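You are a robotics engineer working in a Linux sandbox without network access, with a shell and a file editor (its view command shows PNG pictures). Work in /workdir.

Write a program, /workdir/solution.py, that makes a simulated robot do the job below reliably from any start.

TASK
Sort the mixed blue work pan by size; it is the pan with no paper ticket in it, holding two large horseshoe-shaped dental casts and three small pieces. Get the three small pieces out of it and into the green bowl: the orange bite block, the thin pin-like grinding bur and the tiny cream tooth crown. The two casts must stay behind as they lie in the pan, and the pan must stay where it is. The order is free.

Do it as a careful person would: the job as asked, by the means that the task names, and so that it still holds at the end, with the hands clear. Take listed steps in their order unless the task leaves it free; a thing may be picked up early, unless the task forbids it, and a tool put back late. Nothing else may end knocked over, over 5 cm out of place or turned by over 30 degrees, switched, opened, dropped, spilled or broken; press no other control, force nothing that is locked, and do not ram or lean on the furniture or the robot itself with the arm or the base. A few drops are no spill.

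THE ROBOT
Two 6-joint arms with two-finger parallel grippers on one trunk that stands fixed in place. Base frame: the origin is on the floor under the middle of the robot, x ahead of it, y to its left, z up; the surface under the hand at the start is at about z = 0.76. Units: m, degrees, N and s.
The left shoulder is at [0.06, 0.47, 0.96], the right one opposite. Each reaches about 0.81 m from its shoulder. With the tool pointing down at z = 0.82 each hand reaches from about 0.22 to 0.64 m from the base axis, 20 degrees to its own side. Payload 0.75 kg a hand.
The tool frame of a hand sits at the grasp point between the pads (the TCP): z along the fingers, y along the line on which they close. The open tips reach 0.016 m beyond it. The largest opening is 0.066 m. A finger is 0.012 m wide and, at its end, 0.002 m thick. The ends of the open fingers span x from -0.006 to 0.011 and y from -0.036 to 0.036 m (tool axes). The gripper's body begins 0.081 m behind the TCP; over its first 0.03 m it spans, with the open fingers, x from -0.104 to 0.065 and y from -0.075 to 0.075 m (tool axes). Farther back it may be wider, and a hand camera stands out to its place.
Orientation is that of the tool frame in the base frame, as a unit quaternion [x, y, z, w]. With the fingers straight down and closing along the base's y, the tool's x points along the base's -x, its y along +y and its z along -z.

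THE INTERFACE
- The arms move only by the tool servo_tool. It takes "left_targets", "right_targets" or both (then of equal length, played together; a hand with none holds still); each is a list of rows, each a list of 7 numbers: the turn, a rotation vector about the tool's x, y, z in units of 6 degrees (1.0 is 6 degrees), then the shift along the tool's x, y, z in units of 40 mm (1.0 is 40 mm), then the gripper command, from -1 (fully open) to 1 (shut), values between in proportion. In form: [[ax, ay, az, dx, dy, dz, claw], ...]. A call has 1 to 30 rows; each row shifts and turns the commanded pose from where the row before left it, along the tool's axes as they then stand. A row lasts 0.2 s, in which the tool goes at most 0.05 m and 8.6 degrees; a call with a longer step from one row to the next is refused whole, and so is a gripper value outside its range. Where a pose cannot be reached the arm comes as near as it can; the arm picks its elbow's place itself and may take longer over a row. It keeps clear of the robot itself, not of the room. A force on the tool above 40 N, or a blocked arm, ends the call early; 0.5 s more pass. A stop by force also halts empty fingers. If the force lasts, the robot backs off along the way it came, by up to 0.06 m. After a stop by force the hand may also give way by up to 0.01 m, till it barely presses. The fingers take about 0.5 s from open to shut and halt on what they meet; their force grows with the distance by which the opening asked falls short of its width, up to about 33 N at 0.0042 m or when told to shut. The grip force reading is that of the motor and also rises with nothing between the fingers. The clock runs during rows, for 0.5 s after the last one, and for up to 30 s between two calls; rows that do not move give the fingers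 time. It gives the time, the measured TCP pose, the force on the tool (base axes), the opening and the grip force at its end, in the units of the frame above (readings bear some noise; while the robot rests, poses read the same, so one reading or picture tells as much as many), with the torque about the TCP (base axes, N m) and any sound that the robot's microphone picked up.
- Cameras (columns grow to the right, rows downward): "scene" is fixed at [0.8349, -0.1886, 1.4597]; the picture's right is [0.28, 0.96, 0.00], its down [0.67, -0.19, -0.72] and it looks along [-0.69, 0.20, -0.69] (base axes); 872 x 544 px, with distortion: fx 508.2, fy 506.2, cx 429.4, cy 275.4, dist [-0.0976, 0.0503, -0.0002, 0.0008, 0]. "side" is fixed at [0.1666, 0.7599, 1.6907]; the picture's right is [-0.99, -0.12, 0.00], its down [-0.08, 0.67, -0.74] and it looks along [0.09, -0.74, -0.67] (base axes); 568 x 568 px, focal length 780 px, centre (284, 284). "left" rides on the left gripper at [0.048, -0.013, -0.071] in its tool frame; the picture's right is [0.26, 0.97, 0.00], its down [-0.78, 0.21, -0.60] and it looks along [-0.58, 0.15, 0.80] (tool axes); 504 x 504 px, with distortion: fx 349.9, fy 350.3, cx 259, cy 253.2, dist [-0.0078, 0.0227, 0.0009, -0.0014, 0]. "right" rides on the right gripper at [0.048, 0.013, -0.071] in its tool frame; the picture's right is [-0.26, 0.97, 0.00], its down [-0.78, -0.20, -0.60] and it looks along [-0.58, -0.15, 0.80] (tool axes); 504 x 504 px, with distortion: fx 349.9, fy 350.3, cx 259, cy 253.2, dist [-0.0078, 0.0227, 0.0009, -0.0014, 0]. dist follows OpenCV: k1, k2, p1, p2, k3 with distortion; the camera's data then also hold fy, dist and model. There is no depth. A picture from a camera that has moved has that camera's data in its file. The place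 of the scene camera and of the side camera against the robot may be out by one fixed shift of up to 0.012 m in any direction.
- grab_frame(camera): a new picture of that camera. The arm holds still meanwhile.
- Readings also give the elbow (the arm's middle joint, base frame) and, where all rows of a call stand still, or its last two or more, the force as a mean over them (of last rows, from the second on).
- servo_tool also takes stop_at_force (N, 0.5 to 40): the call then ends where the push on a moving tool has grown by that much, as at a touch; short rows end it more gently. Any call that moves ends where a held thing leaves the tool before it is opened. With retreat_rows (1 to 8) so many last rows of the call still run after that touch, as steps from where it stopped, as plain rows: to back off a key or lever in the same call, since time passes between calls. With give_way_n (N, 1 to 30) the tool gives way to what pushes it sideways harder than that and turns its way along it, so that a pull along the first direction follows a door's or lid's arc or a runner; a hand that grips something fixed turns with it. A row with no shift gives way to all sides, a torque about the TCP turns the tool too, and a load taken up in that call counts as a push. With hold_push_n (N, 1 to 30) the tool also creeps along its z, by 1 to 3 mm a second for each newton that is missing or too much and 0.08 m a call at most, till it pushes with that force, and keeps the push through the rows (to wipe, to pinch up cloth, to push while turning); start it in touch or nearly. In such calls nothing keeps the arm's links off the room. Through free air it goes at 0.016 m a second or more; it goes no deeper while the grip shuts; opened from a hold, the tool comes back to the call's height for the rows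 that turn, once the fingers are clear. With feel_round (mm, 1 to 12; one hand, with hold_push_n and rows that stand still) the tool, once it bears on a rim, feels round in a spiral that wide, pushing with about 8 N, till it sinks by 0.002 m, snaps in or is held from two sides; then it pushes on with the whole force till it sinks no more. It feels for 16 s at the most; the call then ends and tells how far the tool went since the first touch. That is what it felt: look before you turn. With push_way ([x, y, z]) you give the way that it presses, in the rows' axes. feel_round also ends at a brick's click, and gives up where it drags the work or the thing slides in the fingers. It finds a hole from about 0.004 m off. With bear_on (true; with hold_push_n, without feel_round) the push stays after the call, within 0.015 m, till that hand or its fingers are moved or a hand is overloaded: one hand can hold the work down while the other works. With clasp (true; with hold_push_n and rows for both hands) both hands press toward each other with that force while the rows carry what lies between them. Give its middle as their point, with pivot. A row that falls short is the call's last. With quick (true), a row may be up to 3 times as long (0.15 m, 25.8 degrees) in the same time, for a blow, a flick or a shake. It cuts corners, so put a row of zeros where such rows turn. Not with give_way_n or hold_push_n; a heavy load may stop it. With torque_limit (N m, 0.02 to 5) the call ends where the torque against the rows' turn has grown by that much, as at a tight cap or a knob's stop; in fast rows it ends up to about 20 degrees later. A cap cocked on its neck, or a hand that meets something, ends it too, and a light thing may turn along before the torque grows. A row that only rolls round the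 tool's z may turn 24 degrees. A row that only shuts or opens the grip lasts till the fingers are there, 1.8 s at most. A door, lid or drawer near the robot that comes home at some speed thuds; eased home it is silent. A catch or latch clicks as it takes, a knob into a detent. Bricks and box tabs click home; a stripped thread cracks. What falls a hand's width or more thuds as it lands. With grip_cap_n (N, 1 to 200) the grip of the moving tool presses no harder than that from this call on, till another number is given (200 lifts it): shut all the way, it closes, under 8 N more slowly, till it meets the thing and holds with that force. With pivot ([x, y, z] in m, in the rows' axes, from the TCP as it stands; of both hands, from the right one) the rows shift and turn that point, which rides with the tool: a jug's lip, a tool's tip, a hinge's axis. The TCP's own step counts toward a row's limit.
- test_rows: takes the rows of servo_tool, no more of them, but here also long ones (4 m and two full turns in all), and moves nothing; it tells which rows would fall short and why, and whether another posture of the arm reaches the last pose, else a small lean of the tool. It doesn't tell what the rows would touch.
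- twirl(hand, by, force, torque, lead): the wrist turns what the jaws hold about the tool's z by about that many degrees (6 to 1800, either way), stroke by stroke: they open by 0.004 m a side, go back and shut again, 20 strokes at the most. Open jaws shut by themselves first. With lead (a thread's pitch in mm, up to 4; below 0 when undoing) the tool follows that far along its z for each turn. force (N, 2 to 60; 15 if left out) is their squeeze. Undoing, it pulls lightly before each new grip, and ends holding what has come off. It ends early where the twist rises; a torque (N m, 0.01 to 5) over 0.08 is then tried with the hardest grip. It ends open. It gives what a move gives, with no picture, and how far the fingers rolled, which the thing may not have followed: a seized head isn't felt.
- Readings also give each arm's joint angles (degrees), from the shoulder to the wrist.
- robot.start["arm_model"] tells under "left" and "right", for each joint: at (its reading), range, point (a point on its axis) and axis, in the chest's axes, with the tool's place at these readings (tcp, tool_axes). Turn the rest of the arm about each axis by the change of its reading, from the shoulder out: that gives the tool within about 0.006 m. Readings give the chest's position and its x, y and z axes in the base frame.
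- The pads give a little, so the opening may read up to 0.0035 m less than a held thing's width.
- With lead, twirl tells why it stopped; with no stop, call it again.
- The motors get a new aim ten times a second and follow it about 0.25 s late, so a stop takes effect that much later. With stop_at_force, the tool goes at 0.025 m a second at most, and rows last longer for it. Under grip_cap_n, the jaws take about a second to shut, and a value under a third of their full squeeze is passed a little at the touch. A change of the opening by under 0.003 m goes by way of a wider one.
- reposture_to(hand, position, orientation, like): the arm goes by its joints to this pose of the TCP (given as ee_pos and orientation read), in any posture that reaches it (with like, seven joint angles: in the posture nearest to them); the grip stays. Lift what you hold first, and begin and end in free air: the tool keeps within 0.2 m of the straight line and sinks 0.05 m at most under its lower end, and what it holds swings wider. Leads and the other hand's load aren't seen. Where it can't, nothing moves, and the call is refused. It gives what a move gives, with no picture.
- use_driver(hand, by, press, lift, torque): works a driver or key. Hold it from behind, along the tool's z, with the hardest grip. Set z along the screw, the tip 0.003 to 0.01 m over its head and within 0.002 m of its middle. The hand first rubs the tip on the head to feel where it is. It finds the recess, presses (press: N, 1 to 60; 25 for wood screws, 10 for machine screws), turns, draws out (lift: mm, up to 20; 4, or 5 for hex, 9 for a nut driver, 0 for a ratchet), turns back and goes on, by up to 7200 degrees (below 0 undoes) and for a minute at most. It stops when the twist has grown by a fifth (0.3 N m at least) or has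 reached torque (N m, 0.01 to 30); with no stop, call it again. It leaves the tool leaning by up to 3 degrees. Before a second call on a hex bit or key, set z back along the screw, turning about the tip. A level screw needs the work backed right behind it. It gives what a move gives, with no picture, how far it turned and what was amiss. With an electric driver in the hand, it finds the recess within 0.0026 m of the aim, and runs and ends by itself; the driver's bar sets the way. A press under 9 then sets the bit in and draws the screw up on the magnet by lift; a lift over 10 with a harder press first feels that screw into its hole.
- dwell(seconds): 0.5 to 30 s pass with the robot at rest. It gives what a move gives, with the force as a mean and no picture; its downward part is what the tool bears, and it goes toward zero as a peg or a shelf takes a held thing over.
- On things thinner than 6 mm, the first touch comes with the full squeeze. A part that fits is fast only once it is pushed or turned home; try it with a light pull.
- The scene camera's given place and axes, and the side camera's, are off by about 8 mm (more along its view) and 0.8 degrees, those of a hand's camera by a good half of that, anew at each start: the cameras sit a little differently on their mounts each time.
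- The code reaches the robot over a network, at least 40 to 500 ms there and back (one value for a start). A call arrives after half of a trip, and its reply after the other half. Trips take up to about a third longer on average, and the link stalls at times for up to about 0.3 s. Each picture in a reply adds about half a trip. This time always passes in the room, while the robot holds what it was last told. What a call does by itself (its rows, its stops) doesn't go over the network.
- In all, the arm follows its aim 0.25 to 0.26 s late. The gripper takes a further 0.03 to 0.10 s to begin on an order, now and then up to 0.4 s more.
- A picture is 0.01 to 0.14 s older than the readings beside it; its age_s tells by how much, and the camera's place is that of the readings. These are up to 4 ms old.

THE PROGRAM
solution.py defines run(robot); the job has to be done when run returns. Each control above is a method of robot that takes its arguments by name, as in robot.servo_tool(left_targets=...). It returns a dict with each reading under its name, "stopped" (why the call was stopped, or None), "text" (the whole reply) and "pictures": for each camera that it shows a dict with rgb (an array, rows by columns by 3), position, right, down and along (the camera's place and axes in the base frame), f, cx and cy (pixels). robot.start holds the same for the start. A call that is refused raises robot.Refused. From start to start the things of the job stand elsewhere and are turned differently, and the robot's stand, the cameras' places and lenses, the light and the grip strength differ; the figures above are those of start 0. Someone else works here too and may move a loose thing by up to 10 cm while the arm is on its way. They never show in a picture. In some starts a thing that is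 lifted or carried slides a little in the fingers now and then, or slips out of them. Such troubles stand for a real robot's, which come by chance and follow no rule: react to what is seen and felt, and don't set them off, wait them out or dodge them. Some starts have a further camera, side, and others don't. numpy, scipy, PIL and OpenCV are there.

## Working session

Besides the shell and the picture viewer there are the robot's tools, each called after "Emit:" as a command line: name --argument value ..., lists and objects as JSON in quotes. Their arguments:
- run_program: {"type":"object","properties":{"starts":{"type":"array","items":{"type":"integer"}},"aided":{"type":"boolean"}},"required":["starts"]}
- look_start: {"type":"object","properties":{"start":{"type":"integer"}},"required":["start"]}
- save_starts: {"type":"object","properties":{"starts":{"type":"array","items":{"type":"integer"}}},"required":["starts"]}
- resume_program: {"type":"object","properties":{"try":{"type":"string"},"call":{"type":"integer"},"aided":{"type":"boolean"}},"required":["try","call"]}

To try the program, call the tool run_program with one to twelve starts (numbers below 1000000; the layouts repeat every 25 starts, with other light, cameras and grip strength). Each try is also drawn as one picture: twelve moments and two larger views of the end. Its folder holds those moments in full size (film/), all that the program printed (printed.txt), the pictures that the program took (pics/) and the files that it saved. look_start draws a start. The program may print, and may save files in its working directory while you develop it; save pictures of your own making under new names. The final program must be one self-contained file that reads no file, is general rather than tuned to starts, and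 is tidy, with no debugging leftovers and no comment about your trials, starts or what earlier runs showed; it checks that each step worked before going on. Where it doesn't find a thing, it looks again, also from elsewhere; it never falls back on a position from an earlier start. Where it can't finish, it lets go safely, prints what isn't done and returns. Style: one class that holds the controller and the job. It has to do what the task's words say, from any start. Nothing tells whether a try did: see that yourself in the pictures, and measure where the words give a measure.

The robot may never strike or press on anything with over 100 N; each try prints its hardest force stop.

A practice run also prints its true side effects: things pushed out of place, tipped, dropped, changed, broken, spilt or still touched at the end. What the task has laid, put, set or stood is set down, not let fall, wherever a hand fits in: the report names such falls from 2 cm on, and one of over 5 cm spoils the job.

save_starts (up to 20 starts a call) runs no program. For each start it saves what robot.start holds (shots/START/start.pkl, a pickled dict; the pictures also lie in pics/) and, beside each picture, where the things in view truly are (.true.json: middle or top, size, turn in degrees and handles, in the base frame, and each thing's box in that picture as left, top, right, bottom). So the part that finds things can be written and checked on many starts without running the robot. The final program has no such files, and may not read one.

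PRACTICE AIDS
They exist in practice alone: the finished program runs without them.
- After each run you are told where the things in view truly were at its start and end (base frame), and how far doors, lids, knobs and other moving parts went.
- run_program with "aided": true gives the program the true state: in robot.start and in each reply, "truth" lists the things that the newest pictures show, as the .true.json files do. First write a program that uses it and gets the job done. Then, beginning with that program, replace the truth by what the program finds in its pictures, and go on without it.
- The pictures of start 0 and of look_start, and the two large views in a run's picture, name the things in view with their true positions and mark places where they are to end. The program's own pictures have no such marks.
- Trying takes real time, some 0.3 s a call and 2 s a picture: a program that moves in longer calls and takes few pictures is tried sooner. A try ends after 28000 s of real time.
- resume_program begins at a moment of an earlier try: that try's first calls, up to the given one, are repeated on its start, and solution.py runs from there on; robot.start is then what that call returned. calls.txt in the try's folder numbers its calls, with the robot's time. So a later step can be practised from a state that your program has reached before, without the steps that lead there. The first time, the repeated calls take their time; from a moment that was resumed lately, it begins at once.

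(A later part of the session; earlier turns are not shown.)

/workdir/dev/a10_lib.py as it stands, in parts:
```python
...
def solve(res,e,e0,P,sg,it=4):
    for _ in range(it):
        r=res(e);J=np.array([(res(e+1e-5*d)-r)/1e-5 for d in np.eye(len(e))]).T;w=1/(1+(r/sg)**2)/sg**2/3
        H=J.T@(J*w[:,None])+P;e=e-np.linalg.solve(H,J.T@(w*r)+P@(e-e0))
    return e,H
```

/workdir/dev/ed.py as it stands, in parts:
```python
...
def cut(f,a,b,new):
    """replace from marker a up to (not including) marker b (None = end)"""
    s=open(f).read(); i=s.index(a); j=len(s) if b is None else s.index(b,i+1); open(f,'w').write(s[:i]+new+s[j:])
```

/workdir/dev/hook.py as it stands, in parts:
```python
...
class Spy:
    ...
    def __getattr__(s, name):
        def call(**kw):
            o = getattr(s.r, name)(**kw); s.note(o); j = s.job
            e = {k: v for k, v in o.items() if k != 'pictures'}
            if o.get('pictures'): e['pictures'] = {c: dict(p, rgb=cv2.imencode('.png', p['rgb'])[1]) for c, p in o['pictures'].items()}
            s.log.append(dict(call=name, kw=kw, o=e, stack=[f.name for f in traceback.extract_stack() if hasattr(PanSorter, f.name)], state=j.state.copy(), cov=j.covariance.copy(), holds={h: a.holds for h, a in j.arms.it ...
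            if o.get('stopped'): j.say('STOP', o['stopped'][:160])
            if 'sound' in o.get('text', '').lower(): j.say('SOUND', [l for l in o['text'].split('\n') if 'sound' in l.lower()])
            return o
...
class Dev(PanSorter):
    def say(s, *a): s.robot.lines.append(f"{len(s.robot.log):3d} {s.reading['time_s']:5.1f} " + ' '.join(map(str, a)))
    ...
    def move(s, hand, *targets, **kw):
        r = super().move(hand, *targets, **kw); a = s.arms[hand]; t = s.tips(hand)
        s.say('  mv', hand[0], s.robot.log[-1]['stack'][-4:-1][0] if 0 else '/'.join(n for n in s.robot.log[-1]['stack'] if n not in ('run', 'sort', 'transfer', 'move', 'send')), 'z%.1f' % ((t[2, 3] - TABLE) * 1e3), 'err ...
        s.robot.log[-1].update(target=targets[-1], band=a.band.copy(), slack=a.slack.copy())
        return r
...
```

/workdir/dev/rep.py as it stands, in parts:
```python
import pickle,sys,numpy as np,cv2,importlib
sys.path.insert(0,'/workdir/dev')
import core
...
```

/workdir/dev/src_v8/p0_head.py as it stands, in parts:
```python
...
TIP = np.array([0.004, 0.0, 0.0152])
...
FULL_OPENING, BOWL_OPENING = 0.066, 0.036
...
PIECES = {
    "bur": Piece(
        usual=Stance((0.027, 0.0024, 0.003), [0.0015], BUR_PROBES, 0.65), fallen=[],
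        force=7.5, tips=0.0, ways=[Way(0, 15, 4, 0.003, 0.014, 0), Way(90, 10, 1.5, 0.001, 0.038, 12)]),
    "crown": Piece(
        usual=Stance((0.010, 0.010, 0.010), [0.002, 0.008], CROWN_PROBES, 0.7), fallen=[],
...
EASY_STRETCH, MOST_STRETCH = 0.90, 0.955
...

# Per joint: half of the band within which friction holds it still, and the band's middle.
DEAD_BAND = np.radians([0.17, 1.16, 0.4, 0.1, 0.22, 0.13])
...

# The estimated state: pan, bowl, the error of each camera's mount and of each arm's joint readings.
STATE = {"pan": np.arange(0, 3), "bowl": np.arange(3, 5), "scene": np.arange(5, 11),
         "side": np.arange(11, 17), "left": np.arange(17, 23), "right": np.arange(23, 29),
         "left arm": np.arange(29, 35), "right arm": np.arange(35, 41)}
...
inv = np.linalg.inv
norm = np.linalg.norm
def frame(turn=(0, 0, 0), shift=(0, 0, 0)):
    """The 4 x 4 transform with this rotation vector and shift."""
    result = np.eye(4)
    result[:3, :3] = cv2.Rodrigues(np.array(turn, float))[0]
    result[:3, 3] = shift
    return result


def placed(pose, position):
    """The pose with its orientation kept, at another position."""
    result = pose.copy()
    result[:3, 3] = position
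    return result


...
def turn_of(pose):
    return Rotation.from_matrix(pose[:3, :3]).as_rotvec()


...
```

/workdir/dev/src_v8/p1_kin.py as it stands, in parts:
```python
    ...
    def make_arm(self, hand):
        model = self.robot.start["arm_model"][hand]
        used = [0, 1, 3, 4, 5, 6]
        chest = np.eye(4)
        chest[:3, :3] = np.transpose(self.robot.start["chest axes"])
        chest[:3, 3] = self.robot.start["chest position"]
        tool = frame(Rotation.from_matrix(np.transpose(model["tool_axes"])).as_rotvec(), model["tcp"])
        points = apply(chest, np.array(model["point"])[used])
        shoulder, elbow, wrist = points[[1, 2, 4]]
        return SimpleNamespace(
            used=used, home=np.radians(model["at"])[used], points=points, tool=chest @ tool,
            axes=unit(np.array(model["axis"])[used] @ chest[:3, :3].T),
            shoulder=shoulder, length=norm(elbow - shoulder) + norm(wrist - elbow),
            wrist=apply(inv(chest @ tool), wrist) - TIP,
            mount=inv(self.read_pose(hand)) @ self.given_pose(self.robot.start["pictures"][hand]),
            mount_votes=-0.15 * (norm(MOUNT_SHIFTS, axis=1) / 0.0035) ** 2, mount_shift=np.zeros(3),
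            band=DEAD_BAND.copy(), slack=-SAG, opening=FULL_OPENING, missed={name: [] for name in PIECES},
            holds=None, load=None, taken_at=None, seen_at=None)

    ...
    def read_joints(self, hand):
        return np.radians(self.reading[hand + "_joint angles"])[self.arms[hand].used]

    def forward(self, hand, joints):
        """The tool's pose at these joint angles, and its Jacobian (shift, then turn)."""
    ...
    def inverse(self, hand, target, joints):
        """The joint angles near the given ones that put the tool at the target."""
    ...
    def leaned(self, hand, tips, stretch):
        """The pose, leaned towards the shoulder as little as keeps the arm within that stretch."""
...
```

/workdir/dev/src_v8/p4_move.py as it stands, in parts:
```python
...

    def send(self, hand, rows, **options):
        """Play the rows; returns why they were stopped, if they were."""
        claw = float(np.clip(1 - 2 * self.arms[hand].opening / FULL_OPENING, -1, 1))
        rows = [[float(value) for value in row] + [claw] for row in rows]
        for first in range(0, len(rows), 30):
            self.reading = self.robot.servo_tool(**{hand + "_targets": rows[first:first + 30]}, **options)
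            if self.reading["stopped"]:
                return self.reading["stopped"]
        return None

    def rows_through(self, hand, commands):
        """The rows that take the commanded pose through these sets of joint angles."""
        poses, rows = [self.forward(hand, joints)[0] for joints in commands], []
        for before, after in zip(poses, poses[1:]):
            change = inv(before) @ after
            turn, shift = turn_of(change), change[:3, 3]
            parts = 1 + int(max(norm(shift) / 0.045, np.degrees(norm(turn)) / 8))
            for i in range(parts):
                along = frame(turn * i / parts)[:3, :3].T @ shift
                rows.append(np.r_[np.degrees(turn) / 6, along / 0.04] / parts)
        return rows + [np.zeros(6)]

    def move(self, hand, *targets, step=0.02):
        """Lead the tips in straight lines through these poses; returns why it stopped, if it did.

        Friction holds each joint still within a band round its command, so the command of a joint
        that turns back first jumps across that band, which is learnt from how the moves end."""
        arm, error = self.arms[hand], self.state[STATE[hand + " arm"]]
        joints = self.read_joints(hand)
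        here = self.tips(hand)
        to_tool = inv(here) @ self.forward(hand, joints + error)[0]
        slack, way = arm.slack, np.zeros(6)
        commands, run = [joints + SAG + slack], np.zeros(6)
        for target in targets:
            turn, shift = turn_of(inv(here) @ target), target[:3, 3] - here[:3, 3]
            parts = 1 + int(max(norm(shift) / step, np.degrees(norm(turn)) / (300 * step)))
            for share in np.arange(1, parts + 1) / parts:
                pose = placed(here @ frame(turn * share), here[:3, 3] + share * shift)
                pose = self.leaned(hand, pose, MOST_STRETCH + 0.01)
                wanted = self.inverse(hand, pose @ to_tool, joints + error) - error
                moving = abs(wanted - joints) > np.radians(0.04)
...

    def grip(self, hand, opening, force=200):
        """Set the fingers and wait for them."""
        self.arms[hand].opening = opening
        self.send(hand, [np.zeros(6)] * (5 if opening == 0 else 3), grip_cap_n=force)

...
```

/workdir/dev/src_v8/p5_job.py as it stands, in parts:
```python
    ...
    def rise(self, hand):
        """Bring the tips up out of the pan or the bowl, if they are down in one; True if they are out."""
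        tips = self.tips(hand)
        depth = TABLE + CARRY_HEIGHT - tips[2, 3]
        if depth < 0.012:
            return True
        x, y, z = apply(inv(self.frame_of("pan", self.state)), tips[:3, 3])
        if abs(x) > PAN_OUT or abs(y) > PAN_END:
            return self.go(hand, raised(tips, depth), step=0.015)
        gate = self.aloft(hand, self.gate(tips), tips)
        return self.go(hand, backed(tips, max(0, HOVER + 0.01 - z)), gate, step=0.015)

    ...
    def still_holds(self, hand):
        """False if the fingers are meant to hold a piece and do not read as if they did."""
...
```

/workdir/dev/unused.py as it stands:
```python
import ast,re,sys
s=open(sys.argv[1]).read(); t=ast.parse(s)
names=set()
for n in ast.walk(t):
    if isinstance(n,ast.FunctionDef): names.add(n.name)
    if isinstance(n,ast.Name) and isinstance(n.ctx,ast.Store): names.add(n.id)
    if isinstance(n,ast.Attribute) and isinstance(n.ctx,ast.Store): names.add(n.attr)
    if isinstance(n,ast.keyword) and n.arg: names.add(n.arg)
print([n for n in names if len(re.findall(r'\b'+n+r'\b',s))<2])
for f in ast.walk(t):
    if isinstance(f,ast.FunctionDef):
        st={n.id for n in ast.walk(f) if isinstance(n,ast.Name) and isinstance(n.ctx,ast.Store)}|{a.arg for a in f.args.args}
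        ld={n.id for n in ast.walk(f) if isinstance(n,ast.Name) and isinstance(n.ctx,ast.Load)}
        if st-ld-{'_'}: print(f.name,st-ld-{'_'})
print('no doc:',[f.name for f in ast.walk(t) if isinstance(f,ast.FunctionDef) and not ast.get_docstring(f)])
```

```bash
cd /workdir; cat dev/ed.py; cat > /tmp/e1.py <<'E'
import sys; sys.path.insert(0,'/workdir/dev')
def sub(f,a,b):
    p='/workdir/src/'+f; s=open(p).read(); assert s.count(a)==1,(f,a,s.count(a)); open(p,'w').write(s.replace(a,b))
def between(f,a,z,b):
    p='/workdir/src/'+f; s=open(p).read(); i=s.index(a); k=s.index(z,i); open(p,'w').write(s[:i]+b+s[k:])
between('p0_head.py','# Per joint: half of the band','# The estimated state','''# Friction holds each joint still within a band beside its command. Per joint and unit of stretch: half of
# the band's width, and how its middle shifts from where it is with the arm folded.
DEAD_BAND = np.radians([0.17, 1.47, 0.47, 0.13, 0.27, 0.16])
SAG, FOLDED = np.radians([0.0, -2.1, 0.65, 0.0, -0.7, 0.0]), 0.45
MOST_BIAS = np.radians(2.5)

''')
sub('p1_kin.py','''            used=used, home=np.radians(model["at"])[used], points=points, tool=chest @ tool,
''','''            used=used, home=np.radians(model["at"])[used], points=points, tool=chest @ tool,
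            limits=np.radians(np.add(model["range"], (3, -3)))[used].T,
''')
sub('p1_kin.py','''            band=DEAD_BAND.copy(), slack=-SAG, opening=FULL_OPENING, missed={name: [] for name in PIECES},
''','''            command=np.radians(self.reading[hand + "_joint angles"])[used], band=DEAD_BAND, bias=np.zeros(6),
            opening=FULL_OPENING, missed={name: [] for name in PIECES},
''')
between('p4_move.py','    def send(','    def grip(','''    def send(self, hand, rows, **options):
        """Play the rows; True if they were cut short, which leaves the command where the arm is."""
        arm = self.arms[hand]
        claw = float(np.clip(1 - 2 * arm.opening / FULL_OPENING, -1, 1))
        rows = [[float(value) for value in row] + [claw] for row in rows]
        for first in range(0, len(rows), 30):
            self.reading = self.robot.servo_tool(**{hand + "_targets": rows[first:first + 30]}, **options)
            if self.reading["stopped"] or "out of reach" in self.reading["text"]:
                arm.command = self.read_joints(hand)
                return True
        return False

    def steer(self, hand, commands):
        """Take the commanded pose through these sets of joint angles; True if that was cut short."""
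        arm, rows = self.arms[hand], []
        for command in commands:
            change = inv(self.forward(hand, arm.command)[0]) @ self.forward(hand, command)[0]
            turn, shift = turn_of(change), change[:3, 3]
            parts = 1 + int(max(norm(shift) / 0.045, np.degrees(norm(turn)) / 8))
            for i in range(parts):
                along = frame(turn * i / parts)[:3, :3].T @ shift
                rows.append(np.r_[np.degrees(turn) / 6, along / 0.04] / parts)
            arm.command = command
        return self.send(hand, rows + [np.zeros(6)])

    def lead(self, hand, tips, way):
        """By how much the command has to be ahead of joints that turn these ways at this pose."""
        arm, stretch = self.arms[hand], self.stretch(hand, tips)
        return arm.bias + SAG * (stretch - FOLDED) + way * arm.band * stretch

    def move(self, hand, *targets, step=0.02):
        """Lead the tips in straight lines through these poses; True if that was cut short.

        The command of a joint that turns back first jumps across its friction band, whose width
        and middle are learnt from how the moves end."""
        arm, error = self.arms[hand], self.state[STATE[hand + " arm"]]
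        joints, here = self.read_joints(hand), self.tips(hand)
        to_tool = inv(here) @ self.forward(hand, joints + error)[0]
        commands, way, run = [], np.zeros(6), np.zeros(6)
        for target in targets:
            turn, shift = turn_of(inv(here) @ target), target[:3, 3] - here[:3, 3]
            parts = 1 + int(max(norm(shift) / step, np.degrees(norm(turn)) / (300 * step)))
            for share in np.arange(1, parts + 1) / parts:
                pose = placed(here @ frame(turn * share), here[:3, 3] + share * shift)
                pose = self.leaned(hand, pose, MOST_STRETCH + 0.01)
                wanted = np.clip(self.inverse(hand, pose @ to_tool, joints + error) - error, *arm.limits)
                turning = (abs(wanted - joints) > np.radians(0.04)) & (np.sign(wanted - joints) != way)
                way = np.where(turning, np.sign(wanted - joints), way)
                run = np.where(turning, 0, run) + abs(wanted - joints)
                if turning.any() and share * parts < 1.5:
                    commands.append(joints + self.lead(hand, here, way))
                joints = wanted
                commands.append(joints + self.lead(hand, pose, way))
            here = pose

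        if self.steer(hand, commands):
            return True
        short = (joints - self.read_joints(hand)) * (run > np.radians(0.15))
        lesson = short / max(1, abs(short).max() / MOST_BIAS)
        arm.band = np.clip(arm.band + 0.15 * way * lesson, 0.7 * DEAD_BAND, DEAD_BAND + np.radians(0.3))
        arm.bias = (arm.bias + np.where(abs(lesson) > np.radians(0.8), 0.7, 0.35) * lesson).clip(-MOST_BIAS, MOST_BIAS)
        return False

    def go(self, hand, *targets, step=0.02, within=0.004):
        """Move through the poses and correct until the tips are at the last one; True if they are.
        It gives up, and forgets what it has learnt, where the piece slips out or something is in the way."""
        arm = self.arms[hand]
        learnt = arm.band, arm.bias
        for attempt in range(5):
            before = self.tips(hand)[:3, 3]
            stopped = self.move(hand, *targets, step=step)
            tips = self.tips(hand)[:3, 3]
            error = norm(tips - targets[-1][:3, 3])
            if not self.still_holds(hand) or (attempt and error > 0.012 and norm(tips - before) < 0.005):
                arm.band, arm.bias = learnt
                return False
            if stopped:
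                ends = [target[:3, 3] for target in targets]
                detours = [norm(tips - a) + norm(b - tips) - norm(b - a) for a, b in zip(ends, ends[1:])]
                if detours and min(detours) < 0.01:
                    targets = targets[1 + int(np.argmin(detours)):]
                step = min(step, 0.01)
            elif error < within:
                return True
            else:
                targets = targets[-1:]
        return error < 2 * within

    def creep(self, hand, sideways, down, command):
        """A small, exact step on from this command, in which the shoulder takes the tips down and the
        wrist takes them sideways; True if it was cut short."""
        tool, jacobian = self.forward(hand, self.read_joints(hand) + self.state[STATE[hand + " arm"]])
        effect = jacobian[:3] + np.cross(jacobian[3:].T, tool[:3, :3] @ TIP).T
        change = np.zeros(6)
        change[1] = -down / effect[2, 1]
        change[3:5] = np.linalg.solve(effect[:2, 3:5], sideways - effect[:2, 1] * change[1])
        return self.steer(hand, [command + change])

    def lower(self, hand, target, beyond=0.0):
        """Creep down to the target, or that much beyond it; True if the tips met something first.
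        The shoulder's command begins near the edge of its band, those of its neighbours in the middle."""
        arm = self.arms[hand]
        command = self.read_joints(hand) + self.lead(hand, self.tips(hand), np.array([0, 0.85, 0, 0, 0, 0]))
        command[3:] = arm.command[3:]
        held_back, free_force = 0.0, None
        for count in range(30):
            tips = self.tips(hand)[:3, 3]
            sideways, height = target[:2, 3] - tips[:2], tips[2] - target[2, 3]
            step = min(max(0.6 * (height - 0.002), 0.0015), height + beyond)
            if count < 3 and norm(sideways) > 0.0015 + 0.2 * max(height, 0):
                step = 0.0
            elif step < 0.0007:
                return False
            if self.creep(hand, 0.7 * sideways * (held_back < 0.0015), step, command):
                return True
            command = arm.command
            sunk, force = tips[2] - self.tips(hand)[2, 3], self.reading[hand + "_ft_force"][2]
            held_back = max(0.0, held_back + step - sunk)
            if sunk > 0.0007 or free_force is None:
                held_back, free_force = min(held_back, 0.001), max(force, 3.0)
            elif held_back > 0.007 or (held_back > 0.002 and force > free_force + 3):
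                return True
        return False

''')
sub('p5_job.py','if depth < 0.012:','if depth < 0.008:')
E
python3 /tmp/e1.py; grep -n "slack\|rows_through\|SAG" dev/hook*.py src/*.py | cut -c1-200
```

```text
def sub(f,a,b,n=1):
    s=open(f).read(); assert s.count(a)>=1,('missing',a[:60]); assert n!=1 or s.count(a)==1,('multi',a[:60]); open(f,'w').write(s.replace(a,b))
def cut(f,a,b,new):
    """replace from marker a up to (not including) marker b (None = end)"""
    s=open(f).read(); i=s.index(a); j=len(s) if b is None else s.index(b,i+1); open(f,'w').write(s[:i]+new+s[j:])
dev/hook.py:32:        s.robot.log[-1].update(target=targets[-1], band=a.band.copy(), slack=a.slack.copy())
dev/hook.py:34:    def creep(s, hand, sideways, down, slack):
dev/hook.py:35:        t0 = s.tips(hand); r = super().creep(hand, sideways, down, slack); t = s.tips(hand)
dev/hook_pinch.py:8:            sl = a.slack.copy(); sl[1] = 0.4 * a.band[1]; s.creep(hand, np.zeros(2), 0, sl)
src/p0_head.py:91:SAG, FOLDED = np.radians([0.0, -2.1, 0.65, 0.0, -0.7, 0.0]), 0.45
src/p4_move.py:31:        return arm.bias + SAG * (stretch - FOLDED) + way * arm.band * stretch
```

```bash
cd /workdir; export OMP_NUM_THREADS=1; cat > /tmp/e2.py <<'E'
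import sys; sys.path.insert(0,'/workdir/dev')
from ed import *
cut('src/p4_move.py','    def steer(','    def lead(','''    def steer(self, hand, commands):
        """Take the commanded pose through these sets of joint angles; True if that was cut short."""
        poses, rows = [self.forward(hand, joints)[0] for joints in (self.arms[hand].command, *commands)], []
        for before, after in zip(poses, poses[1:]):
            change = inv(before) @ after
            turn, shift = turn_of(change), change[:3, 3]
            parts = 1 + int(max(norm(shift) / 0.045, np.degrees(norm(turn)) / 8))
            for i in range(parts):
                along = frame(turn * i / parts)[:3, :3].T @ shift
                rows.append(np.r_[np.degrees(turn) / 6, along / 0.04] / parts)
        if self.send(hand, rows + [np.zeros(6)]):
            return True
        self.arms[hand].command = commands[-1]
        return False

''')
sub('dev/hook.py',"band=a.band.copy(), slack=a.slack.copy())","band=a.band.copy(), bias=a.bias.copy(), command=a.command.copy())")
sub('dev/hook.py',"'w', s.reading[hand + '_grip_width'])\n        s.robot.log[-1].update","'w', s.reading[hand + '_grip_width'], 'bias', np.degrees(a.bias))\n        s.robot.log[-1].update")
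sub('dev/hook.py',"            if 'sound' in","            if 'out of reach' in o.get('text', ''): j.say('STOP out of reach')\n            if 'heard:' in o.get('text', ''): j.say('SOUND', o['text'][o['text'].index('heard:'):][:20])\n            if 'sound' in")
E
python3 /tmp/e2.py; dev/mk.sh dev/hook.py; python3 dev/unused.py dev/core.py; awk 'length>120{print FILENAME": "FNR}' dev/core.py; cat dev/t_mock.py | head -60
```

```text
['default', 'constant_values', '__init__', 'initial', 'borderValue', 'grip_cap_n', 'endpoint']
outline_scores {'score'}
no doc: ['raised', 'turn_of', 'apply', 'unit', 'wrapped', 'disc', 'pan_wall_height', 'run', 'shifted', '__init__', 'make_arm', 'read_pose', 'read_joints', 'given_pose', 'frame_of', 'grab', 'reset', 'yaw_of', 'upright', 'over_bowl', 'run', 'offsets', 'score', 'climb', 'fitted', 'distance']
"""perfect follower: checks paths against the lamp and the joint limits"""
import sys; sys.path.insert(0,'dev')
from common import load,allthings
from core import *
from kin import Arm,joints
from lamp import *
import traceback
class Mock(PanSorter):
    def survey_bench(s,things,views=()): return True
    def look(s,h): return None
    def map_casts(s,v): pass
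    def find_block(s,*a): return None
    def sight(s,v,n): s.spots[n]=SimpleNamespace(place=np.array({'bite block':(0.001,0),'bur':(-.011,.055),'crown':(0,.1)}[n]),angle=np.pi/2*(n!='bur'));return True
    def still_holds(s,h): return True
    def touch_down(s,h,d): return True
    def grip(s,h,o,f=0): s.arms[h].opening=o;return 0,0
    def send(s,*a,**k): return None
    def rows_through(s,h,C):
        s.rows+=len(PanSorter.rows_through(s,h,C))+2.5;tag=[f.name for f in traceback.extract_stack()];tag=[t for t in tag if t in('park','bring','search_pan','pick','put','check_bowl')][-1]
        for q in C:
            s.clear[tag]=min(s.clear.get(tag,999),round(arm_clear(s.A[h],q,s.LP)*1e3));s.q7=max(s.q7,abs(np.degrees(q[5])));s.qlim=[np.minimum(s.qlim[0],q),np.maximum(s.qlim[1],q)]
        return []
    def inverse(s,h,T,q):
        s.last=PanSorter.inverse(s,h,T,q);return s.last
    def move(s,h,*T,**k):
        rj=s.read_joints;n=[0]
        def fake(hh):
            n[0]+=1;return rj(hh)
        PanSorter.move(s,h,*T,**k);q=s.last;P=s.forward(h,q)[0];s.reading=dict(s.reading);a=s.arms[h];a.band=DEAD_BAND*.01;a.slack=-SAG*0
        s.reading[h+'_joint angles']=np.degrees(np.insert(q,2,0));s.reading[h+'_ee_pos']=P[:3,3];s.reading[h+'_orientation']=Rotation.from_matrix(P[:3,:3]).as_quat()
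    def pick(s,n,h):
        g=s.plan_grasp(n,h);s.txt+=f" | {h[0]} {Rotation.from_matrix(g.pose[:3,:3]@DOWN[:3,:3]).as_euler('ZYX',degrees=True).round().astype(int)} r{g.room*1e3:.0f} s{s.stretch(h,g.pose):.2f}";return PanSorter.pick(s,n,h)
for st in map(int,sys.argv[1:]):
    d,tr=load(st);th=allthings(tr);P=th['blue work pan'];j=Mock(SimpleNamespace(start=d,Refused=KeyboardInterrupt));j.clear={};j.q7=0;j.txt='';j.rows=0;j.qlim=[9,-9]
    j.state[:3]=[*P['centre'][:2],np.radians(P['yaw'])];j.state[3:5]=th['green mixing bowl']['centre'][:2];j.LP=lamp_points(np.array(th['lamp head']['centre']),j.state[2]);j.A={h:Arm(d,h) for h in HANDS}
    c0=min(round(arm_clear(j.A[h],joints(d,h),j.LP)*1e3) for h in HANDS)
    j.sort();j.park(j.working_hand);print(st,'start',c0,j.clear,'q7 %.0f'%j.q7,'elbow',np.degrees([j.qlim[0][2],j.qlim[1][2]]).round(),'t %.0f'%(j.rows*.2),j.txt)
```

Emit:
run_program --starts '[203,53,17,82,100,104,105,118]' --aided true

```text
start 203: the program ran to its end; ended at 262 s after 146 calls; force stops 0; side effects: none; picture: runs/028_start203/film.png
truly, at the start (base frame, m): bite block middle [0.456, -0.06, 0.769], turned -90.0 degrees; green mixing bowl middle [0.312, -0.02, 0.803], turned -90.0 degrees; grinding bur middle [0.442, -0.005, 0.764], turned -90.0 degrees; porcelain crown middle [0.455, 0.04, 0.768], turned -90.0 degrees; dental cast middle [0.425, -0.179, 0.777], turned 61.0 degrees; dental cast middle [0.489, -0.125, 0.777], turned -79.0 degrees; lamp head middle [0.473, 0.14, 1.257], turned to -0.0 degrees (shut 0.0, open 35.0); lamp button middle [0.457, 0.1, 1.302], slid to -0.0 (shut 0.0, open 0.003); blue work pan middle [0.455, -0.06, 0.797], turned 0.0 degrees; paper tissue middle [0.595, -0.142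, 0.768]; blue spatula middle [0.608, -0.155, 0.771], turned 26.0 degrees; paper tissue middle [0.62, -0.157, 0.769]; glass slab middle [0.622, -0.148, 0.763], turned -97.0 degrees; locking tweezers leaf middle [0.518, -0.355, 0.768], turned to 4.5 degrees (shut 0.0, open 4.0); locking tweezers middle [0.514, -0.352, 0.761], turned 89.0 degrees; stirring stick middle [0.64, -0.287, 0.82], turned -1.0 degrees
truly, at the end (base frame, m): bite block middle [0.326, -0.022, 0.776], turned -100.0 degrees; green mixing bowl middle [0.312, -0.02, 0.803], turned -90.0 degrees; dental cast middle [0.426, -0.173, 0.777], turned 61.0 degrees; dental cast middle [0.49, -0.12, 0.777], turned -79.0 degrees; locking tweezers leaf middle [0.518, -0.355, 0.768], turned to 4.5 degrees (shut 0.0, open 4.0); locking tweezers middle [0.514, -0.352, 0.761], turned 89.0 degrees; powder jar lid middle [0.538, -0.444, 0.84], turned to 128.0 degrees (shut 0.0, open 170.0); syringe cap middle [0.514, 0.265, 0.767], turned 92.0 degrees; tweezers slide lock middle [0.517, -0.414, 0.765], slid to 0.0 (shut 0.0, open 0.08); stone die middle [0.533, 0.4, 0.773], turned -70.0 degrees; glaze syringe middle [0.516, 0.215, 0.767], turned 92.0 degrees; powder spoon middle [0.558, -0.424, 0.819], turned -81.0 degrees; porcelain powder jar middle [0.556, -0.41, 0.79], turned -160.0 degrees; pink flask lid middle [0.438, -0.643, 0.975], turned -90.0 degrees; pink flask middle [0.438, -0.643, 0.866], turned -90.0 degrees; ceramic-tipped tweezers leaf middle [0.535, 0.212, 0.767], turned to 4.5 degrees (shut 0.0, open 4.0)
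truly, parts that move: lamp head turns from 0 (shut) to 35 (open) degrees: -0 at the start, -0 to -0 on the way, -0 at the end; lamp button slides from 0 (shut) to 3 (open) mm: -0 at the start, -0 to -0 on the way, -0 at the end; locking tweezers leaf turns from 0 (shut) to 4 (open) degrees: 4.5 at the start, 4.5 to 4.5 on the way, 4.5 at the end; syringe plunger slides from 0 (shut) to 45 (open) mm: -0 at the start, -0 to -0 on the way, -0 at the end; ceramic-tipped tweezers leaf turns from 0 (shut) to 4 (open) degrees: 4.5 at the start, 4.5 to 4.5 on the way, 4.5 at the end; powder jar lid turns from 0 (shut) to 170 (open) degrees: 128 at the start, 128 to 128 on the way, 128 at the end; tweezers slide lock slides from 0 (shut) to 80 (open) mm: 0 at the start, 0 to 0 on the way, 0 at the end
All three pieces are in the bowl.
t 262.3 calls 146 []

start 53: the program ran to its end; ended at 258 s after 135 calls; force stops 0; side effects: none; picture: runs/028_start53/film.png
truly, at the start (base frame, m): bite block middle [0.456, -0.06, 0.769], turned -90.0 degrees; green mixing bowl middle [0.312, -0.02, 0.803], turned -90.0 degrees; grinding bur middle [0.442, -0.005, 0.764], turned -90.0 degrees; porcelain crown middle [0.455, 0.04, 0.768], turned -90.0 degrees; dental cast middle [0.425, -0.179, 0.777], turned 61.0 degrees; dental cast middle [0.489, -0.125, 0.777], turned -79.0 degrees; lamp head middle [0.473, 0.14, 1.257], turned to -0.0 degrees (shut 0.0, open 35.0); blue work pan middle [0.455, -0.06, 0.797], turned 0.0 degrees; lid middle [0.559, 0.172, 0.82], turned -115.0 degrees; syringe plunger middle [0.518, 0.135, 0.767], slid to -0.0 (shut 0.0, open 0.045); glaze syringe middle [0.516, 0.213, 0.767], turned 91.0 degrees; thinner bottle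 middle [0.559, 0.172, 0.792], turned -115.0 degrees; locking tweezers leaf middle [0.518, -0.355, 0.768], turned to 4.5 degrees (shut 0.0, open 4.0); ceramic-tipped tweezers leaf middle [0.535, 0.212, 0.767], turned to 4.5 degrees (shut 0.0, open 4.0); locking tweezers middle [0.514, -0.352, 0.761], turned 89.0 degrees; blue spatula middle [0.608, -0.155, 0.771], turned 26.0 degrees
truly, at the end (base frame, m): bite block middle [0.312, -0.017, 0.777], turned -89.0 degrees; green mixing bowl middle [0.312, -0.02, 0.803], turned -90.0 degrees; dental cast middle [0.425, -0.177, 0.777], turned 61.0 degrees; dental cast middle [0.49, -0.124, 0.777], turned -79.0 degrees; syringe cap middle [0.514, 0.264, 0.767], turned 91.0 degrees; locking tweezers leaf middle [0.518, -0.355, 0.768], turned to 4.5 degrees (shut 0.0, open 4.0); locking tweezers middle [0.514, -0.352, 0.761], turned 89.0 degrees; powder jar lid middle [0.538, -0.444, 0.84], turned to 128.0 degrees (shut 0.0, open 170.0); tweezers slide lock middle [0.517, -0.415, 0.765], slid to 0.0 (shut 0.0, open 0.08); stone die middle [0.533, 0.399, 0.773], turned -70.0 degrees; glaze syringe middle [0.516, 0.213, 0.767], turned 91.0 degrees; powder spoon middle [0.558, -0.424, 0.819], turned -81.0 degrees; ceramic-tipped tweezers leaf middle [0.535, 0.212, 0.767], turned to 4.5 degrees (shut 0.0, open 4.0); porcelain powder jar middle [0.556, -0.41, 0.79], turned -160.0 degrees; ceramic-tipped tweezers middle [0.539, 0.208, 0.761], turned -90.0 degrees; pink flask middle [0.438, -0.643, 0.866], turned -90.0 degrees
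truly, parts that move: lamp head turns from 0 (shut) to 35 (open) degrees: -0 at the start, -0 to -0 on the way, -0 at the end; syringe plunger slides from 0 (shut) to 45 (open) mm: -0 at the start, -0 to -0 on the way, -0 at the end; locking tweezers leaf turns from 0 (shut) to 4 (open) degrees: 4.5 at the start, 4.5 to 4.5 on the way, 4.5 at the end; ceramic-tipped tweezers leaf turns from 0 (shut) to 4 (open) degrees: 4.5 at the start, 4.5 to 4.5 on the way, 4.5 at the end; powder jar lid turns from 0 (shut) to 170 (open) degrees: 128 at the start, 128 to 128 on the way, 128 at the end; tweezers slide lock slides from 0 (shut) to 80 (open) mm: 0 at the start, 0 to 0 on the way, 0 at the end
All three pieces are in the bowl.
t 257.5 calls 135 []

start 17: the program ran to its end; ended at 217 s after 124 calls; force stops 0; side effects: none; picture: runs/028_start17/film.png
truly, at the start (base frame, m): bite block middle [0.406, -0.01, 0.769], turned -90.0 degrees; green mixing bowl middle [0.262, 0.03, 0.803], turned -90.0 degrees; grinding bur middle [0.392, 0.045, 0.764], turned -90.0 degrees; porcelain crown middle [0.405, 0.09, 0.768], turned -90.0 degrees; dental cast middle [0.375, -0.129, 0.777], turned 61.0 degrees; dental cast middle [0.439, -0.075, 0.777], turned -79.0 degrees; lamp head middle [0.423, 0.19, 1.257], turned to -0.0 degrees (shut 0.0, open 35.0); lamp button middle [0.407, 0.15, 1.302], slid to -0.0 (shut 0.0, open 0.003); blue work pan middle [0.405, -0.01, 0.797], turned 0.0 degrees; lid middle [0.509, 0.222, 0.82], turned -115.0 degrees; syringe plunger middle [0.468, 0.185, 0.767], slid to -0.0 (shut 0.0, open 0.045); glaze syringe middle [0.466, 0.263, 0.767], turned 91.0 degrees; thinner bottle middle [0.509, 0.222, 0.792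], turned -115.0 degrees; ceramic-tipped tweezers leaf middle [0.485, 0.262, 0.767], turned to 4.5 degrees (shut 0.0, open 4.0); ceramic-tipped tweezers middle [0.489, 0.258, 0.761], turned -90.0 degrees; syringe cap middle [0.464, 0.314, 0.767], turned 91.0 degrees
truly, at the end (base frame, m): bite block middle [0.263, 0.025, 0.777], turned -89.0 degrees; green mixing bowl middle [0.262, 0.03, 0.803], turned -90.0 degrees; grinding bur middle [0.259, 0.026, 0.765], turned -87.0 degrees; porcelain crown middle [0.258, 0.037, 0.769], turned -90.0 degrees; dental cast middle [0.374, -0.134, 0.777], turned 61.0 degrees; dental cast middle [0.438, -0.08, 0.777], turned -79.0 degrees; syringe cap middle [0.464, 0.314, 0.767], turned 91.0 degrees; powder jar lid middle [0.488, -0.394, 0.84], turned to 128.0 degrees (shut 0.0, open 170.0); glaze syringe middle [0.466, 0.263, 0.767], turned 91.0 degrees; locking tweezers leaf middle [0.468, -0.305, 0.768], turned to 4.5 degrees (shut 0.0, open 4.0); tweezers slide lock middle [0.467, -0.365, 0.765], slid to 0.0 (shut 0.0, open 0.08); locking tweezers middle [0.464, -0.302, 0.761], turned 89.0 degrees; pink flask lid middle [0.388, -0.593, 0.975], turned -90.0 degrees; ceramic-tipped tweezers leaf middle [0.485, 0.262, 0.767], turned to 4.5 degrees (shut 0.0, open 4.0); powder spoon middle [0.508, -0.374, 0.819], turned -81.0 degrees; pink flask middle [0.388, -0.593, 0.866], turned -90.0 degrees
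truly, parts that move: lamp head turns from 0 (shut) to 35 (open) degrees: -0 at the start, -0 to -0 on the way, -0 at the end; lamp button slides from 0 (shut) to 3 (open) mm: -0 at the start, -0 to -0 on the way, -0 at the end; syringe plunger slides from 0 (shut) to 45 (open) mm: -0 at the start, -0 to -0 on the way, -0 at the end; ceramic-tipped tweezers leaf turns from 0 (shut) to 4 (open) degrees: 4.5 at the start, 4.5 to 4.5 on the way, 4.5 at the end; locking tweezers leaf turns from 0 (shut) to 4 (open) degrees: 4.5 at the start, 4.5 to 4.5 on the way, 4.5 at the end; powder jar lid turns from 0 (shut) to 170 (open) degrees: 128 at the start, 128 to 128 on the way, 128 at the end; tweezers slide lock slides from 0 (shut) to 80 (open) mm: 0 at the start, 0 to 0 on the way, 0 at the end
All three pieces are in the bowl.
t 216.8 calls 124 []

start 82: the program ran to its end; ended at 197 s after 120 calls; force stops 0; side effects: none; picture: runs/028_start82/film.png
truly, at the start (base frame, m): bite block middle [0.386, -0.33, 0.769], turned -135.0 degrees; green mixing bowl middle [0.313, -0.199, 0.803], turned -135.0 degrees; grinding bur middle [0.415, -0.281, 0.764], turned -135.0 degrees; porcelain crown middle [0.456, -0.258, 0.768], turned -135.0 degrees; dental cast middle [0.28, -0.391, 0.777], turned 16.0 degrees; dental cast middle [0.363, -0.399, 0.777], turned -124.0 degrees; lamp button middle [0.5, -0.217, 1.302], slid to -0.0 (shut 0.0, open 0.003); lamp head middle [0.539, -0.2, 1.257], turned to -0.0 degrees (shut 0.0, open 35.0); blue work pan middle [0.385, -0.329, 0.797], turned -45.0 degrees; blue spatula middle [0.426, -0.504, 0.771], turned -19.0 degrees; paper tissue middle [0.427, -0.486, 0.768]; stirring stick middle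 [0.356, -0.62, 0.82], turned -46.0 degrees; paper tissue middle [0.433, -0.514, 0.769]; stirring stick middle [0.347, -0.629, 0.819], turned -43.0 degrees; glass slab middle [0.441, -0.509, 0.763], turned -142.0 degrees; stain brush middle [0.573, -0.392, 0.783], turned -59.0 degrees
truly, at the end (base frame, m): bite block middle [0.307, -0.191, 0.776], turned -137.0 degrees; green mixing bowl middle [0.313, -0.199, 0.803], turned -135.0 degrees; porcelain crown middle [0.318, -0.206, 0.769], turned -170.0 degrees; dental cast middle [0.277, -0.394, 0.777], turned 16.0 degrees; dental cast middle [0.361, -0.402, 0.777], turned -124.0 degrees; blue work pan middle [0.382, -0.332, 0.797], turned -45.0 degrees; locking tweezers leaf middle [0.222, -0.581, 0.768], turned to 4.5 degrees (shut 0.0, open 4.0); locking tweezers middle [0.221, -0.577, 0.761], turned 44.0 degrees; blue spatula middle [0.426, -0.504, 0.771], turned -19.0 degrees; paper tissue middle [0.427, -0.486, 0.768]; paper tissue middle [0.433, -0.514, 0.769]; glass slab middle [0.441, -0.509, 0.763], turned -142.0 degrees; stirring stick middle [0.356, -0.62, 0.82], turned -46.0 degrees; stirring stick middle [0.347, -0.629, 0.819], turned -43.0 degrees; powder jar lid middle [0.173, -0.659, 0.84], turned to 128.0 degrees (shut 0.0, open 170.0); porcelain powder jar middle [0.209, -0.648, 0.79], turned 155.0 degrees
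truly, parts that move: lamp button slides from 0 (shut) to 3 (open) mm: -0 at the start, -0 to -0 on the way, -0 at the end; lamp head turns from 0 (shut) to 35 (open) degrees: -0 at the start, -0 to -0 on the way, -0 at the end; locking tweezers leaf turns from 0 (shut) to 4 (open) degrees: 4.5 at the start, 4.5 to 4.5 on the way, 4.5 at the end; powder jar lid turns from 0 (shut) to 170 (open) degrees: 128 at the start, 128 to 128 on the way, 128 at the end; syringe plunger slides from 0 (shut) to 45 (open) mm: -0 at the start, -0 to -0 on the way, -0 at the end; ceramic-tipped tweezers leaf turns from 0 (shut) to 4 (open) degrees: 4.5 at the start, 4.5 to 4.5 on the way, 4.5 at the end
All three pieces are in the bowl.
t 197.1 calls 120 []

start 100: the program ran to its end; ended at 316 s after 146 calls; force stops 0; side effects: none; picture: runs/028_start100/film.png
truly, at the start (base frame, m): bite block middle [0.456, -0.06, 0.769], turned -90.0 degrees; green mixing bowl middle [0.303, -0.014, 0.803], turned 90.0 degrees; grinding bur middle [0.442, -0.005, 0.764], turned -90.0 degrees; porcelain crown middle [0.455, 0.04, 0.768], turned -90.0 degrees; dental cast middle [0.425, -0.179, 0.777], turned 61.0 degrees; dental cast middle [0.489, -0.125, 0.777], turned -79.0 degrees; lamp head middle [0.473, 0.14, 1.257], turned to -0.0 degrees (shut 0.0, open 35.0); blue work pan middle [0.455, -0.06, 0.797], turned 0.0 degrees; paper tissue middle [0.595, -0.142, 0.768]; blue spatula middle [0.608, -0.155, 0.771], turned 26.0 degrees; locking tweezers leaf middle [0.518, -0.355, 0.768], turned to 4.5 degrees (shut 0.0, open 4.0); paper tissue middle [0.62, -0.157, 0.769]; locking tweezers middle [0.514, -0.352, 0.761], turned 89.0 degrees; glass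 slab middle [0.622, -0.148, 0.763], turned -97.0 degrees; stirring stick middle [0.64, -0.287, 0.82], turned -1.0 degrees; stirring stick middle [0.64, -0.299, 0.819], turned 2.0 degrees
truly, at the end (base frame, m): bite block middle [0.314, -0.016, 0.775], turned -81.0 degrees; green mixing bowl middle [0.303, -0.014, 0.803], turned 90.0 degrees; dental cast middle [0.429, -0.176, 0.777], turned 60.0 degrees; dental cast middle [0.493, -0.123, 0.777], turned -80.0 degrees; locking tweezers leaf middle [0.518, -0.355, 0.768], turned to 4.5 degrees (shut 0.0, open 4.0); locking tweezers middle [0.514, -0.352, 0.761], turned 89.0 degrees; syringe cap middle [0.514, 0.264, 0.767], turned 92.0 degrees; powder jar lid middle [0.538, -0.444, 0.84], turned to 128.0 degrees (shut 0.0, open 170.0); tweezers slide lock middle [0.517, -0.414, 0.765], slid to 0.0 (shut 0.0, open 0.08); stone die middle [0.533, 0.4, 0.773], turned -70.0 degrees; glaze syringe middle [0.516, 0.213, 0.767], turned 92.0 degrees; powder spoon middle [0.558, -0.424, 0.819], turned -81.0 degrees; porcelain powder jar middle [0.556, -0.41, 0.79], turned -160.0 degrees; pink flask lid middle [0.438, -0.643, 0.975], turned -90.0 degrees; ceramic-tipped tweezers leaf middle [0.535, 0.212, 0.767], turned to 4.5 degrees (shut 0.0, open 4.0); ceramic-tipped tweezers middle [0.539, 0.208, 0.761], turned -90.0 degrees
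truly, parts that move: lamp head turns from 0 (shut) to 35 (open) degrees: -0 at the start, -0 to -0 on the way, -0 at the end; locking tweezers leaf turns from 0 (shut) to 4 (open) degrees: 4.5 at the start, 4.5 to 4.5 on the way, 4.5 at the end; syringe plunger slides from 0 (shut) to 45 (open) mm: -0 at the start, -0 to -0 on the way, -0 at the end; ceramic-tipped tweezers leaf turns from 0 (shut) to 4 (open) degrees: 4.5 at the start, 4.5 to 4.5 on the way, 4.5 at the end; powder jar lid turns from 0 (shut) to 170 (open) degrees: 128 at the start, 128 to 128 on the way, 128 at the end; tweezers slide lock slides from 0 (shut) to 80 (open) mm: 0 at the start, 0 to 0 on the way, 0 at the end
All three pieces are in the bowl.
t 316.1 calls 146 []

start 104: the program ran to its end; ended at 242 s after 125 calls; force stops 0; side effects: none; picture: runs/028_start104/film.png
truly, at the start (base frame, m): bite block middle [0.406, -0.01, 0.769], turned -90.0 degrees; green mixing bowl middle [0.262, 0.03, 0.803], turned -90.0 degrees; grinding bur middle [0.392, 0.045, 0.764], turned -90.0 degrees; porcelain crown middle [0.405, 0.09, 0.768], turned -90.0 degrees; dental cast middle [0.375, -0.129, 0.777], turned 61.0 degrees; dental cast middle [0.439, -0.075, 0.777], turned -79.0 degrees; lamp head middle [0.423, 0.19, 1.257], turned to -0.0 degrees (shut 0.0, open 35.0); lamp button middle [0.407, 0.15, 1.302], slid to -0.0 (shut 0.0, open 0.003); blue work pan middle [0.405, -0.01, 0.797], turned 0.0 degrees; paper tissue middle [0.545, -0.092, 0.768]; blue spatula middle [0.558, -0.105, 0.771], turned 26.0 degrees; paper tissue middle [0.57, -0.107, 0.769]; glass slab middle [0.572, -0.098, 0.763], turned -97.0 degrees; stirring stick middle [0.59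, -0.237, 0.82], turned -1.0 degrees; stirring stick middle [0.59, -0.249, 0.819], turned 2.0 degrees; locking tweezers leaf middle [0.468, -0.305, 0.768], turned to 4.5 degrees (shut 0.0, open 4.0)
truly, at the end (base frame, m): bite block middle [0.268, 0.03, 0.776], turned -87.0 degrees; green mixing bowl middle [0.262, 0.03, 0.803], turned -90.0 degrees; grinding bur middle [0.257, 0.029, 0.765], turned -89.0 degrees; porcelain crown middle [0.257, 0.039, 0.769], turned -90.0 degrees; dental cast middle [0.375, -0.13, 0.777], turned 61.0 degrees; dental cast middle [0.439, -0.076, 0.777], turned -79.0 degrees; powder jar lid middle [0.488, -0.394, 0.84], turned to 128.0 degrees (shut 0.0, open 170.0); tweezers slide lock middle [0.467, -0.364, 0.765], slid to 0.0 (shut 0.0, open 0.08); syringe cap middle [0.464, 0.314, 0.767], turned 92.0 degrees; pink flask lid middle [0.388, -0.593, 0.975], turned -90.0 degrees; locking tweezers leaf middle [0.468, -0.305, 0.768], turned to 4.5 degrees (shut 0.0, open 4.0); locking tweezers middle [0.464, -0.302, 0.761], turned 89.0 degrees; pink flask middle [0.388, -0.593, 0.866], turned -90.0 degrees; glaze syringe middle [0.466, 0.263, 0.767], turned 92.0 degrees; powder spoon middle [0.508, -0.374, 0.819], turned -81.0 degrees; porcelain powder jar middle [0.506, -0.36, 0.79], turned -160.0 degrees
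truly, parts that move: lamp head turns from 0 (shut) to 35 (open) degrees: -0 at the start, -0 to -0 on the way, -0 at the end; lamp button slides from 0 (shut) to 3 (open) mm: -0 at the start, -0 to -0 on the way, -0 at the end; locking tweezers leaf turns from 0 (shut) to 4 (open) degrees: 4.5 at the start, 4.5 to 4.5 on the way, 4.5 at the end; syringe plunger slides from 0 (shut) to 45 (open) mm: -0 at the start, -0 to -0 on the way, -0 at the end; ceramic-tipped tweezers leaf turns from 0 (shut) to 4 (open) degrees: 4.5 at the start, 4.5 to 4.5 on the way, 4.5 at the end; powder jar lid turns from 0 (shut) to 170 (open) degrees: 128 at the start, 128 to 128 on the way, 128 at the end; tweezers slide lock slides from 0 (shut) to 80 (open) mm: 0 at the start, 0 to 0 on the way, 0 at the end
All three pieces are in the bowl.
t 241.4 calls 125 []

start 105: the program ran to its end; ended at 250 s after 124 calls; force stops 0; side effects: none; picture: runs/028_start105/film.png
truly, at the start (base frame, m): bite block middle [0.456, -0.01, 0.769], turned -90.0 degrees; green mixing bowl middle [0.312, 0.03, 0.803], turned -90.0 degrees; grinding bur middle [0.442, 0.045, 0.764], turned -90.0 degrees; porcelain crown middle [0.455, 0.09, 0.768], turned -90.0 degrees; dental cast middle [0.425, -0.129, 0.777], turned 61.0 degrees; dental cast middle [0.489, -0.075, 0.777], turned -79.0 degrees; lamp head middle [0.473, 0.19, 1.257], turned to -0.0 degrees (shut 0.0, open 35.0); blue work pan middle [0.455, -0.01, 0.797], turned 0.0 degrees; lamp button middle [0.457, 0.15, 1.302], slid to -0.0 (shut 0.0, open 0.003); lid middle [0.559, 0.222, 0.82], turned -115.0 degrees; syringe plunger middle [0.518, 0.185, 0.767], slid to -0.0 (shut 0.0, open 0.045); glaze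 syringe middle [0.516, 0.263, 0.767], turned 92.0 degrees; thinner bottle middle [0.559, 0.222, 0.792], turned -115.0 degrees; ceramic-tipped tweezers leaf middle [0.535, 0.262, 0.767], turned to 4.5 degrees (shut 0.0, open 4.0); syringe cap middle [0.514, 0.314, 0.767], turned 92.0 degrees; paper tissue middle [0.595, -0.092, 0.768]
truly, at the end (base frame, m): bite block middle [0.316, 0.029, 0.779], turned -89.0 degrees; green mixing bowl middle [0.312, 0.03, 0.803], turned -90.0 degrees; dental cast middle [0.427, -0.133, 0.777], turned 61.0 degrees; dental cast middle [0.491, -0.079, 0.777], turned -79.0 degrees; powder jar lid middle [0.538, -0.394, 0.84], turned to 128.0 degrees (shut 0.0, open 170.0); pink flask middle [0.438, -0.593, 0.866], turned -90.0 degrees; locking tweezers leaf middle [0.518, -0.305, 0.768], turned to 4.5 degrees (shut 0.0, open 4.0); tweezers slide lock middle [0.517, -0.364, 0.765], slid to 0.0 (shut 0.0, open 0.08); syringe cap middle [0.514, 0.314, 0.767], turned 92.0 degrees; locking tweezers middle [0.514, -0.302, 0.761], turned 89.0 degrees; glaze syringe middle [0.516, 0.263, 0.767], turned 92.0 degrees; powder spoon middle [0.558, -0.374, 0.819], turned -81.0 degrees; porcelain powder jar middle [0.556, -0.36, 0.79], turned -160.0 degrees; orange lid middle [0.547, -0.513, 0.889], turned -90.0 degrees; ceramic-tipped tweezers leaf middle [0.535, 0.262, 0.767], turned to 4.5 degrees (shut 0.0, open 4.0); ceramic-tipped tweezers middle [0.539, 0.258, 0.761], turned -90.0 degrees
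truly, parts that move: lamp head turns from 0 (shut) to 35 (open) degrees: -0 at the start, -0 to -0 on the way, -0 at the end; lamp button slides from 0 (shut) to 3 (open) mm: -0 at the start, -0 to -0 on the way, -0 at the end; syringe plunger slides from 0 (shut) to 45 (open) mm: -0 at the start, -0 to -0 on the way, -0 at the end; ceramic-tipped tweezers leaf turns from 0 (shut) to 4 (open) degrees: 4.5 at the start, 4.5 to 4.5 on the way, 4.5 at the end; locking tweezers leaf turns from 0 (shut) to 4 (open) degrees: 4.5 at the start, 4.5 to 4.5 on the way, 4.5 at the end; powder jar lid turns from 0 (shut) to 170 (open) degrees: 128 at the start, 128 to 128 on the way, 128 at the end; tweezers slide lock slides from 0 (shut) to 80 (open) mm: 0 at the start, 0 to 0 on the way, 0 at the end
All three pieces are in the bowl.
t 250.1 calls 124 []

start 118: the program ran to its end; ended at 260 s after 130 calls; force stops 0; side effects: none; picture: runs/028_start118/film.png
truly, at the start (base frame, m): bite block middle [0.456, -0.01, 0.769], turned -90.0 degrees; green mixing bowl middle [0.312, 0.03, 0.803], turned -90.0 degrees; grinding bur middle [0.442, 0.045, 0.764], turned -90.0 degrees; porcelain crown middle [0.455, 0.09, 0.768], turned -90.0 degrees; dental cast middle [0.425, -0.129, 0.777], turned 61.0 degrees; dental cast middle [0.489, -0.075, 0.777], turned -79.0 degrees; lamp head middle [0.473, 0.19, 1.257], turned to -0.0 degrees (shut 0.0, open 35.0); blue work pan middle [0.455, -0.01, 0.797], turned 0.0 degrees; upper lamp arm middle [0.574, 0.397, 1.281], turned to -0.0 degrees (shut 0.0, open 45.0); lid middle [0.559, 0.222, 0.82], turned -115.0 degrees; syringe plunger middle [0.518, 0.185, 0.767], slid to -0.0 (shut 0.0, open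 0.045); glaze syringe middle [0.516, 0.263, 0.767], turned 92.0 degrees; thinner bottle middle [0.559, 0.222, 0.792], turned -115.0 degrees; paper tissue middle [0.595, -0.092, 0.768]; blue spatula middle [0.608, -0.105, 0.771], turned 26.0 degrees; ceramic-tipped tweezers leaf middle [0.535, 0.262, 0.767], turned to 4.5 degrees (shut 0.0, open 4.0)
truly, at the end (base frame, m): bite block middle [0.312, 0.027, 0.775], turned -86.0 degrees; green mixing bowl middle [0.312, 0.03, 0.803], turned -90.0 degrees; dental cast middle [0.425, -0.129, 0.777], turned 61.0 degrees; dental cast middle [0.489, -0.075, 0.777], turned -79.0 degrees; powder jar lid middle [0.538, -0.394, 0.84], turned to 128.0 degrees (shut 0.0, open 170.0); pink flask lid middle [0.438, -0.593, 0.975], turned -90.0 degrees; locking tweezers leaf middle [0.518, -0.305, 0.768], turned to 4.5 degrees (shut 0.0, open 4.0); tweezers slide lock middle [0.517, -0.364, 0.765], slid to 0.0 (shut 0.0, open 0.08); locking tweezers middle [0.514, -0.302, 0.761], turned 89.0 degrees; syringe cap middle [0.514, 0.314, 0.767], turned 92.0 degrees; pink flask middle [0.438, -0.593, 0.866], turned -90.0 degrees; glaze syringe middle [0.516, 0.263, 0.767], turned 92.0 degrees; powder spoon middle [0.558, -0.374, 0.819], turned -81.0 degrees; porcelain powder jar middle [0.556, -0.36, 0.79], turned -160.0 degrees; ceramic-tipped tweezers leaf middle [0.535, 0.262, 0.767], turned to 4.5 degrees (shut 0.0, open 4.0); orange lid middle [0.547, -0.513, 0.889], turned -90.0 degrees
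truly, parts that move: lamp head turns from 0 (shut) to 35 (open) degrees: -0 at the start, -0 to -0 on the way, -0 at the end; upper lamp arm turns from 0 (shut) to 45 (open) degrees: -0 at the start, -0 to -0 on the way, -0 at the end; syringe plunger slides from 0 (shut) to 45 (open) mm: -0 at the start, -0 to -0 on the way, -0 at the end; ceramic-tipped tweezers leaf turns from 0 (shut) to 4 (open) degrees: 4.5 at the start, 4.5 to 4.5 on the way, 4.5 at the end; powder jar lid turns from 0 (shut) to 170 (open) degrees: 128 at the start, 128 to 128 on the way, 128 at the end; tweezers slide lock slides from 0 (shut) to 80 (open) mm: 0 at the start, 0 to 0 on the way, 0 at the end; locking tweezers leaf turns from 0 (shut) to 4 (open) degrees: 4.5 at the start, 4.5 to 4.5 on the way, 4.5 at the end
All three pieces are in the bowl.
t 260.1 calls 130 []
```

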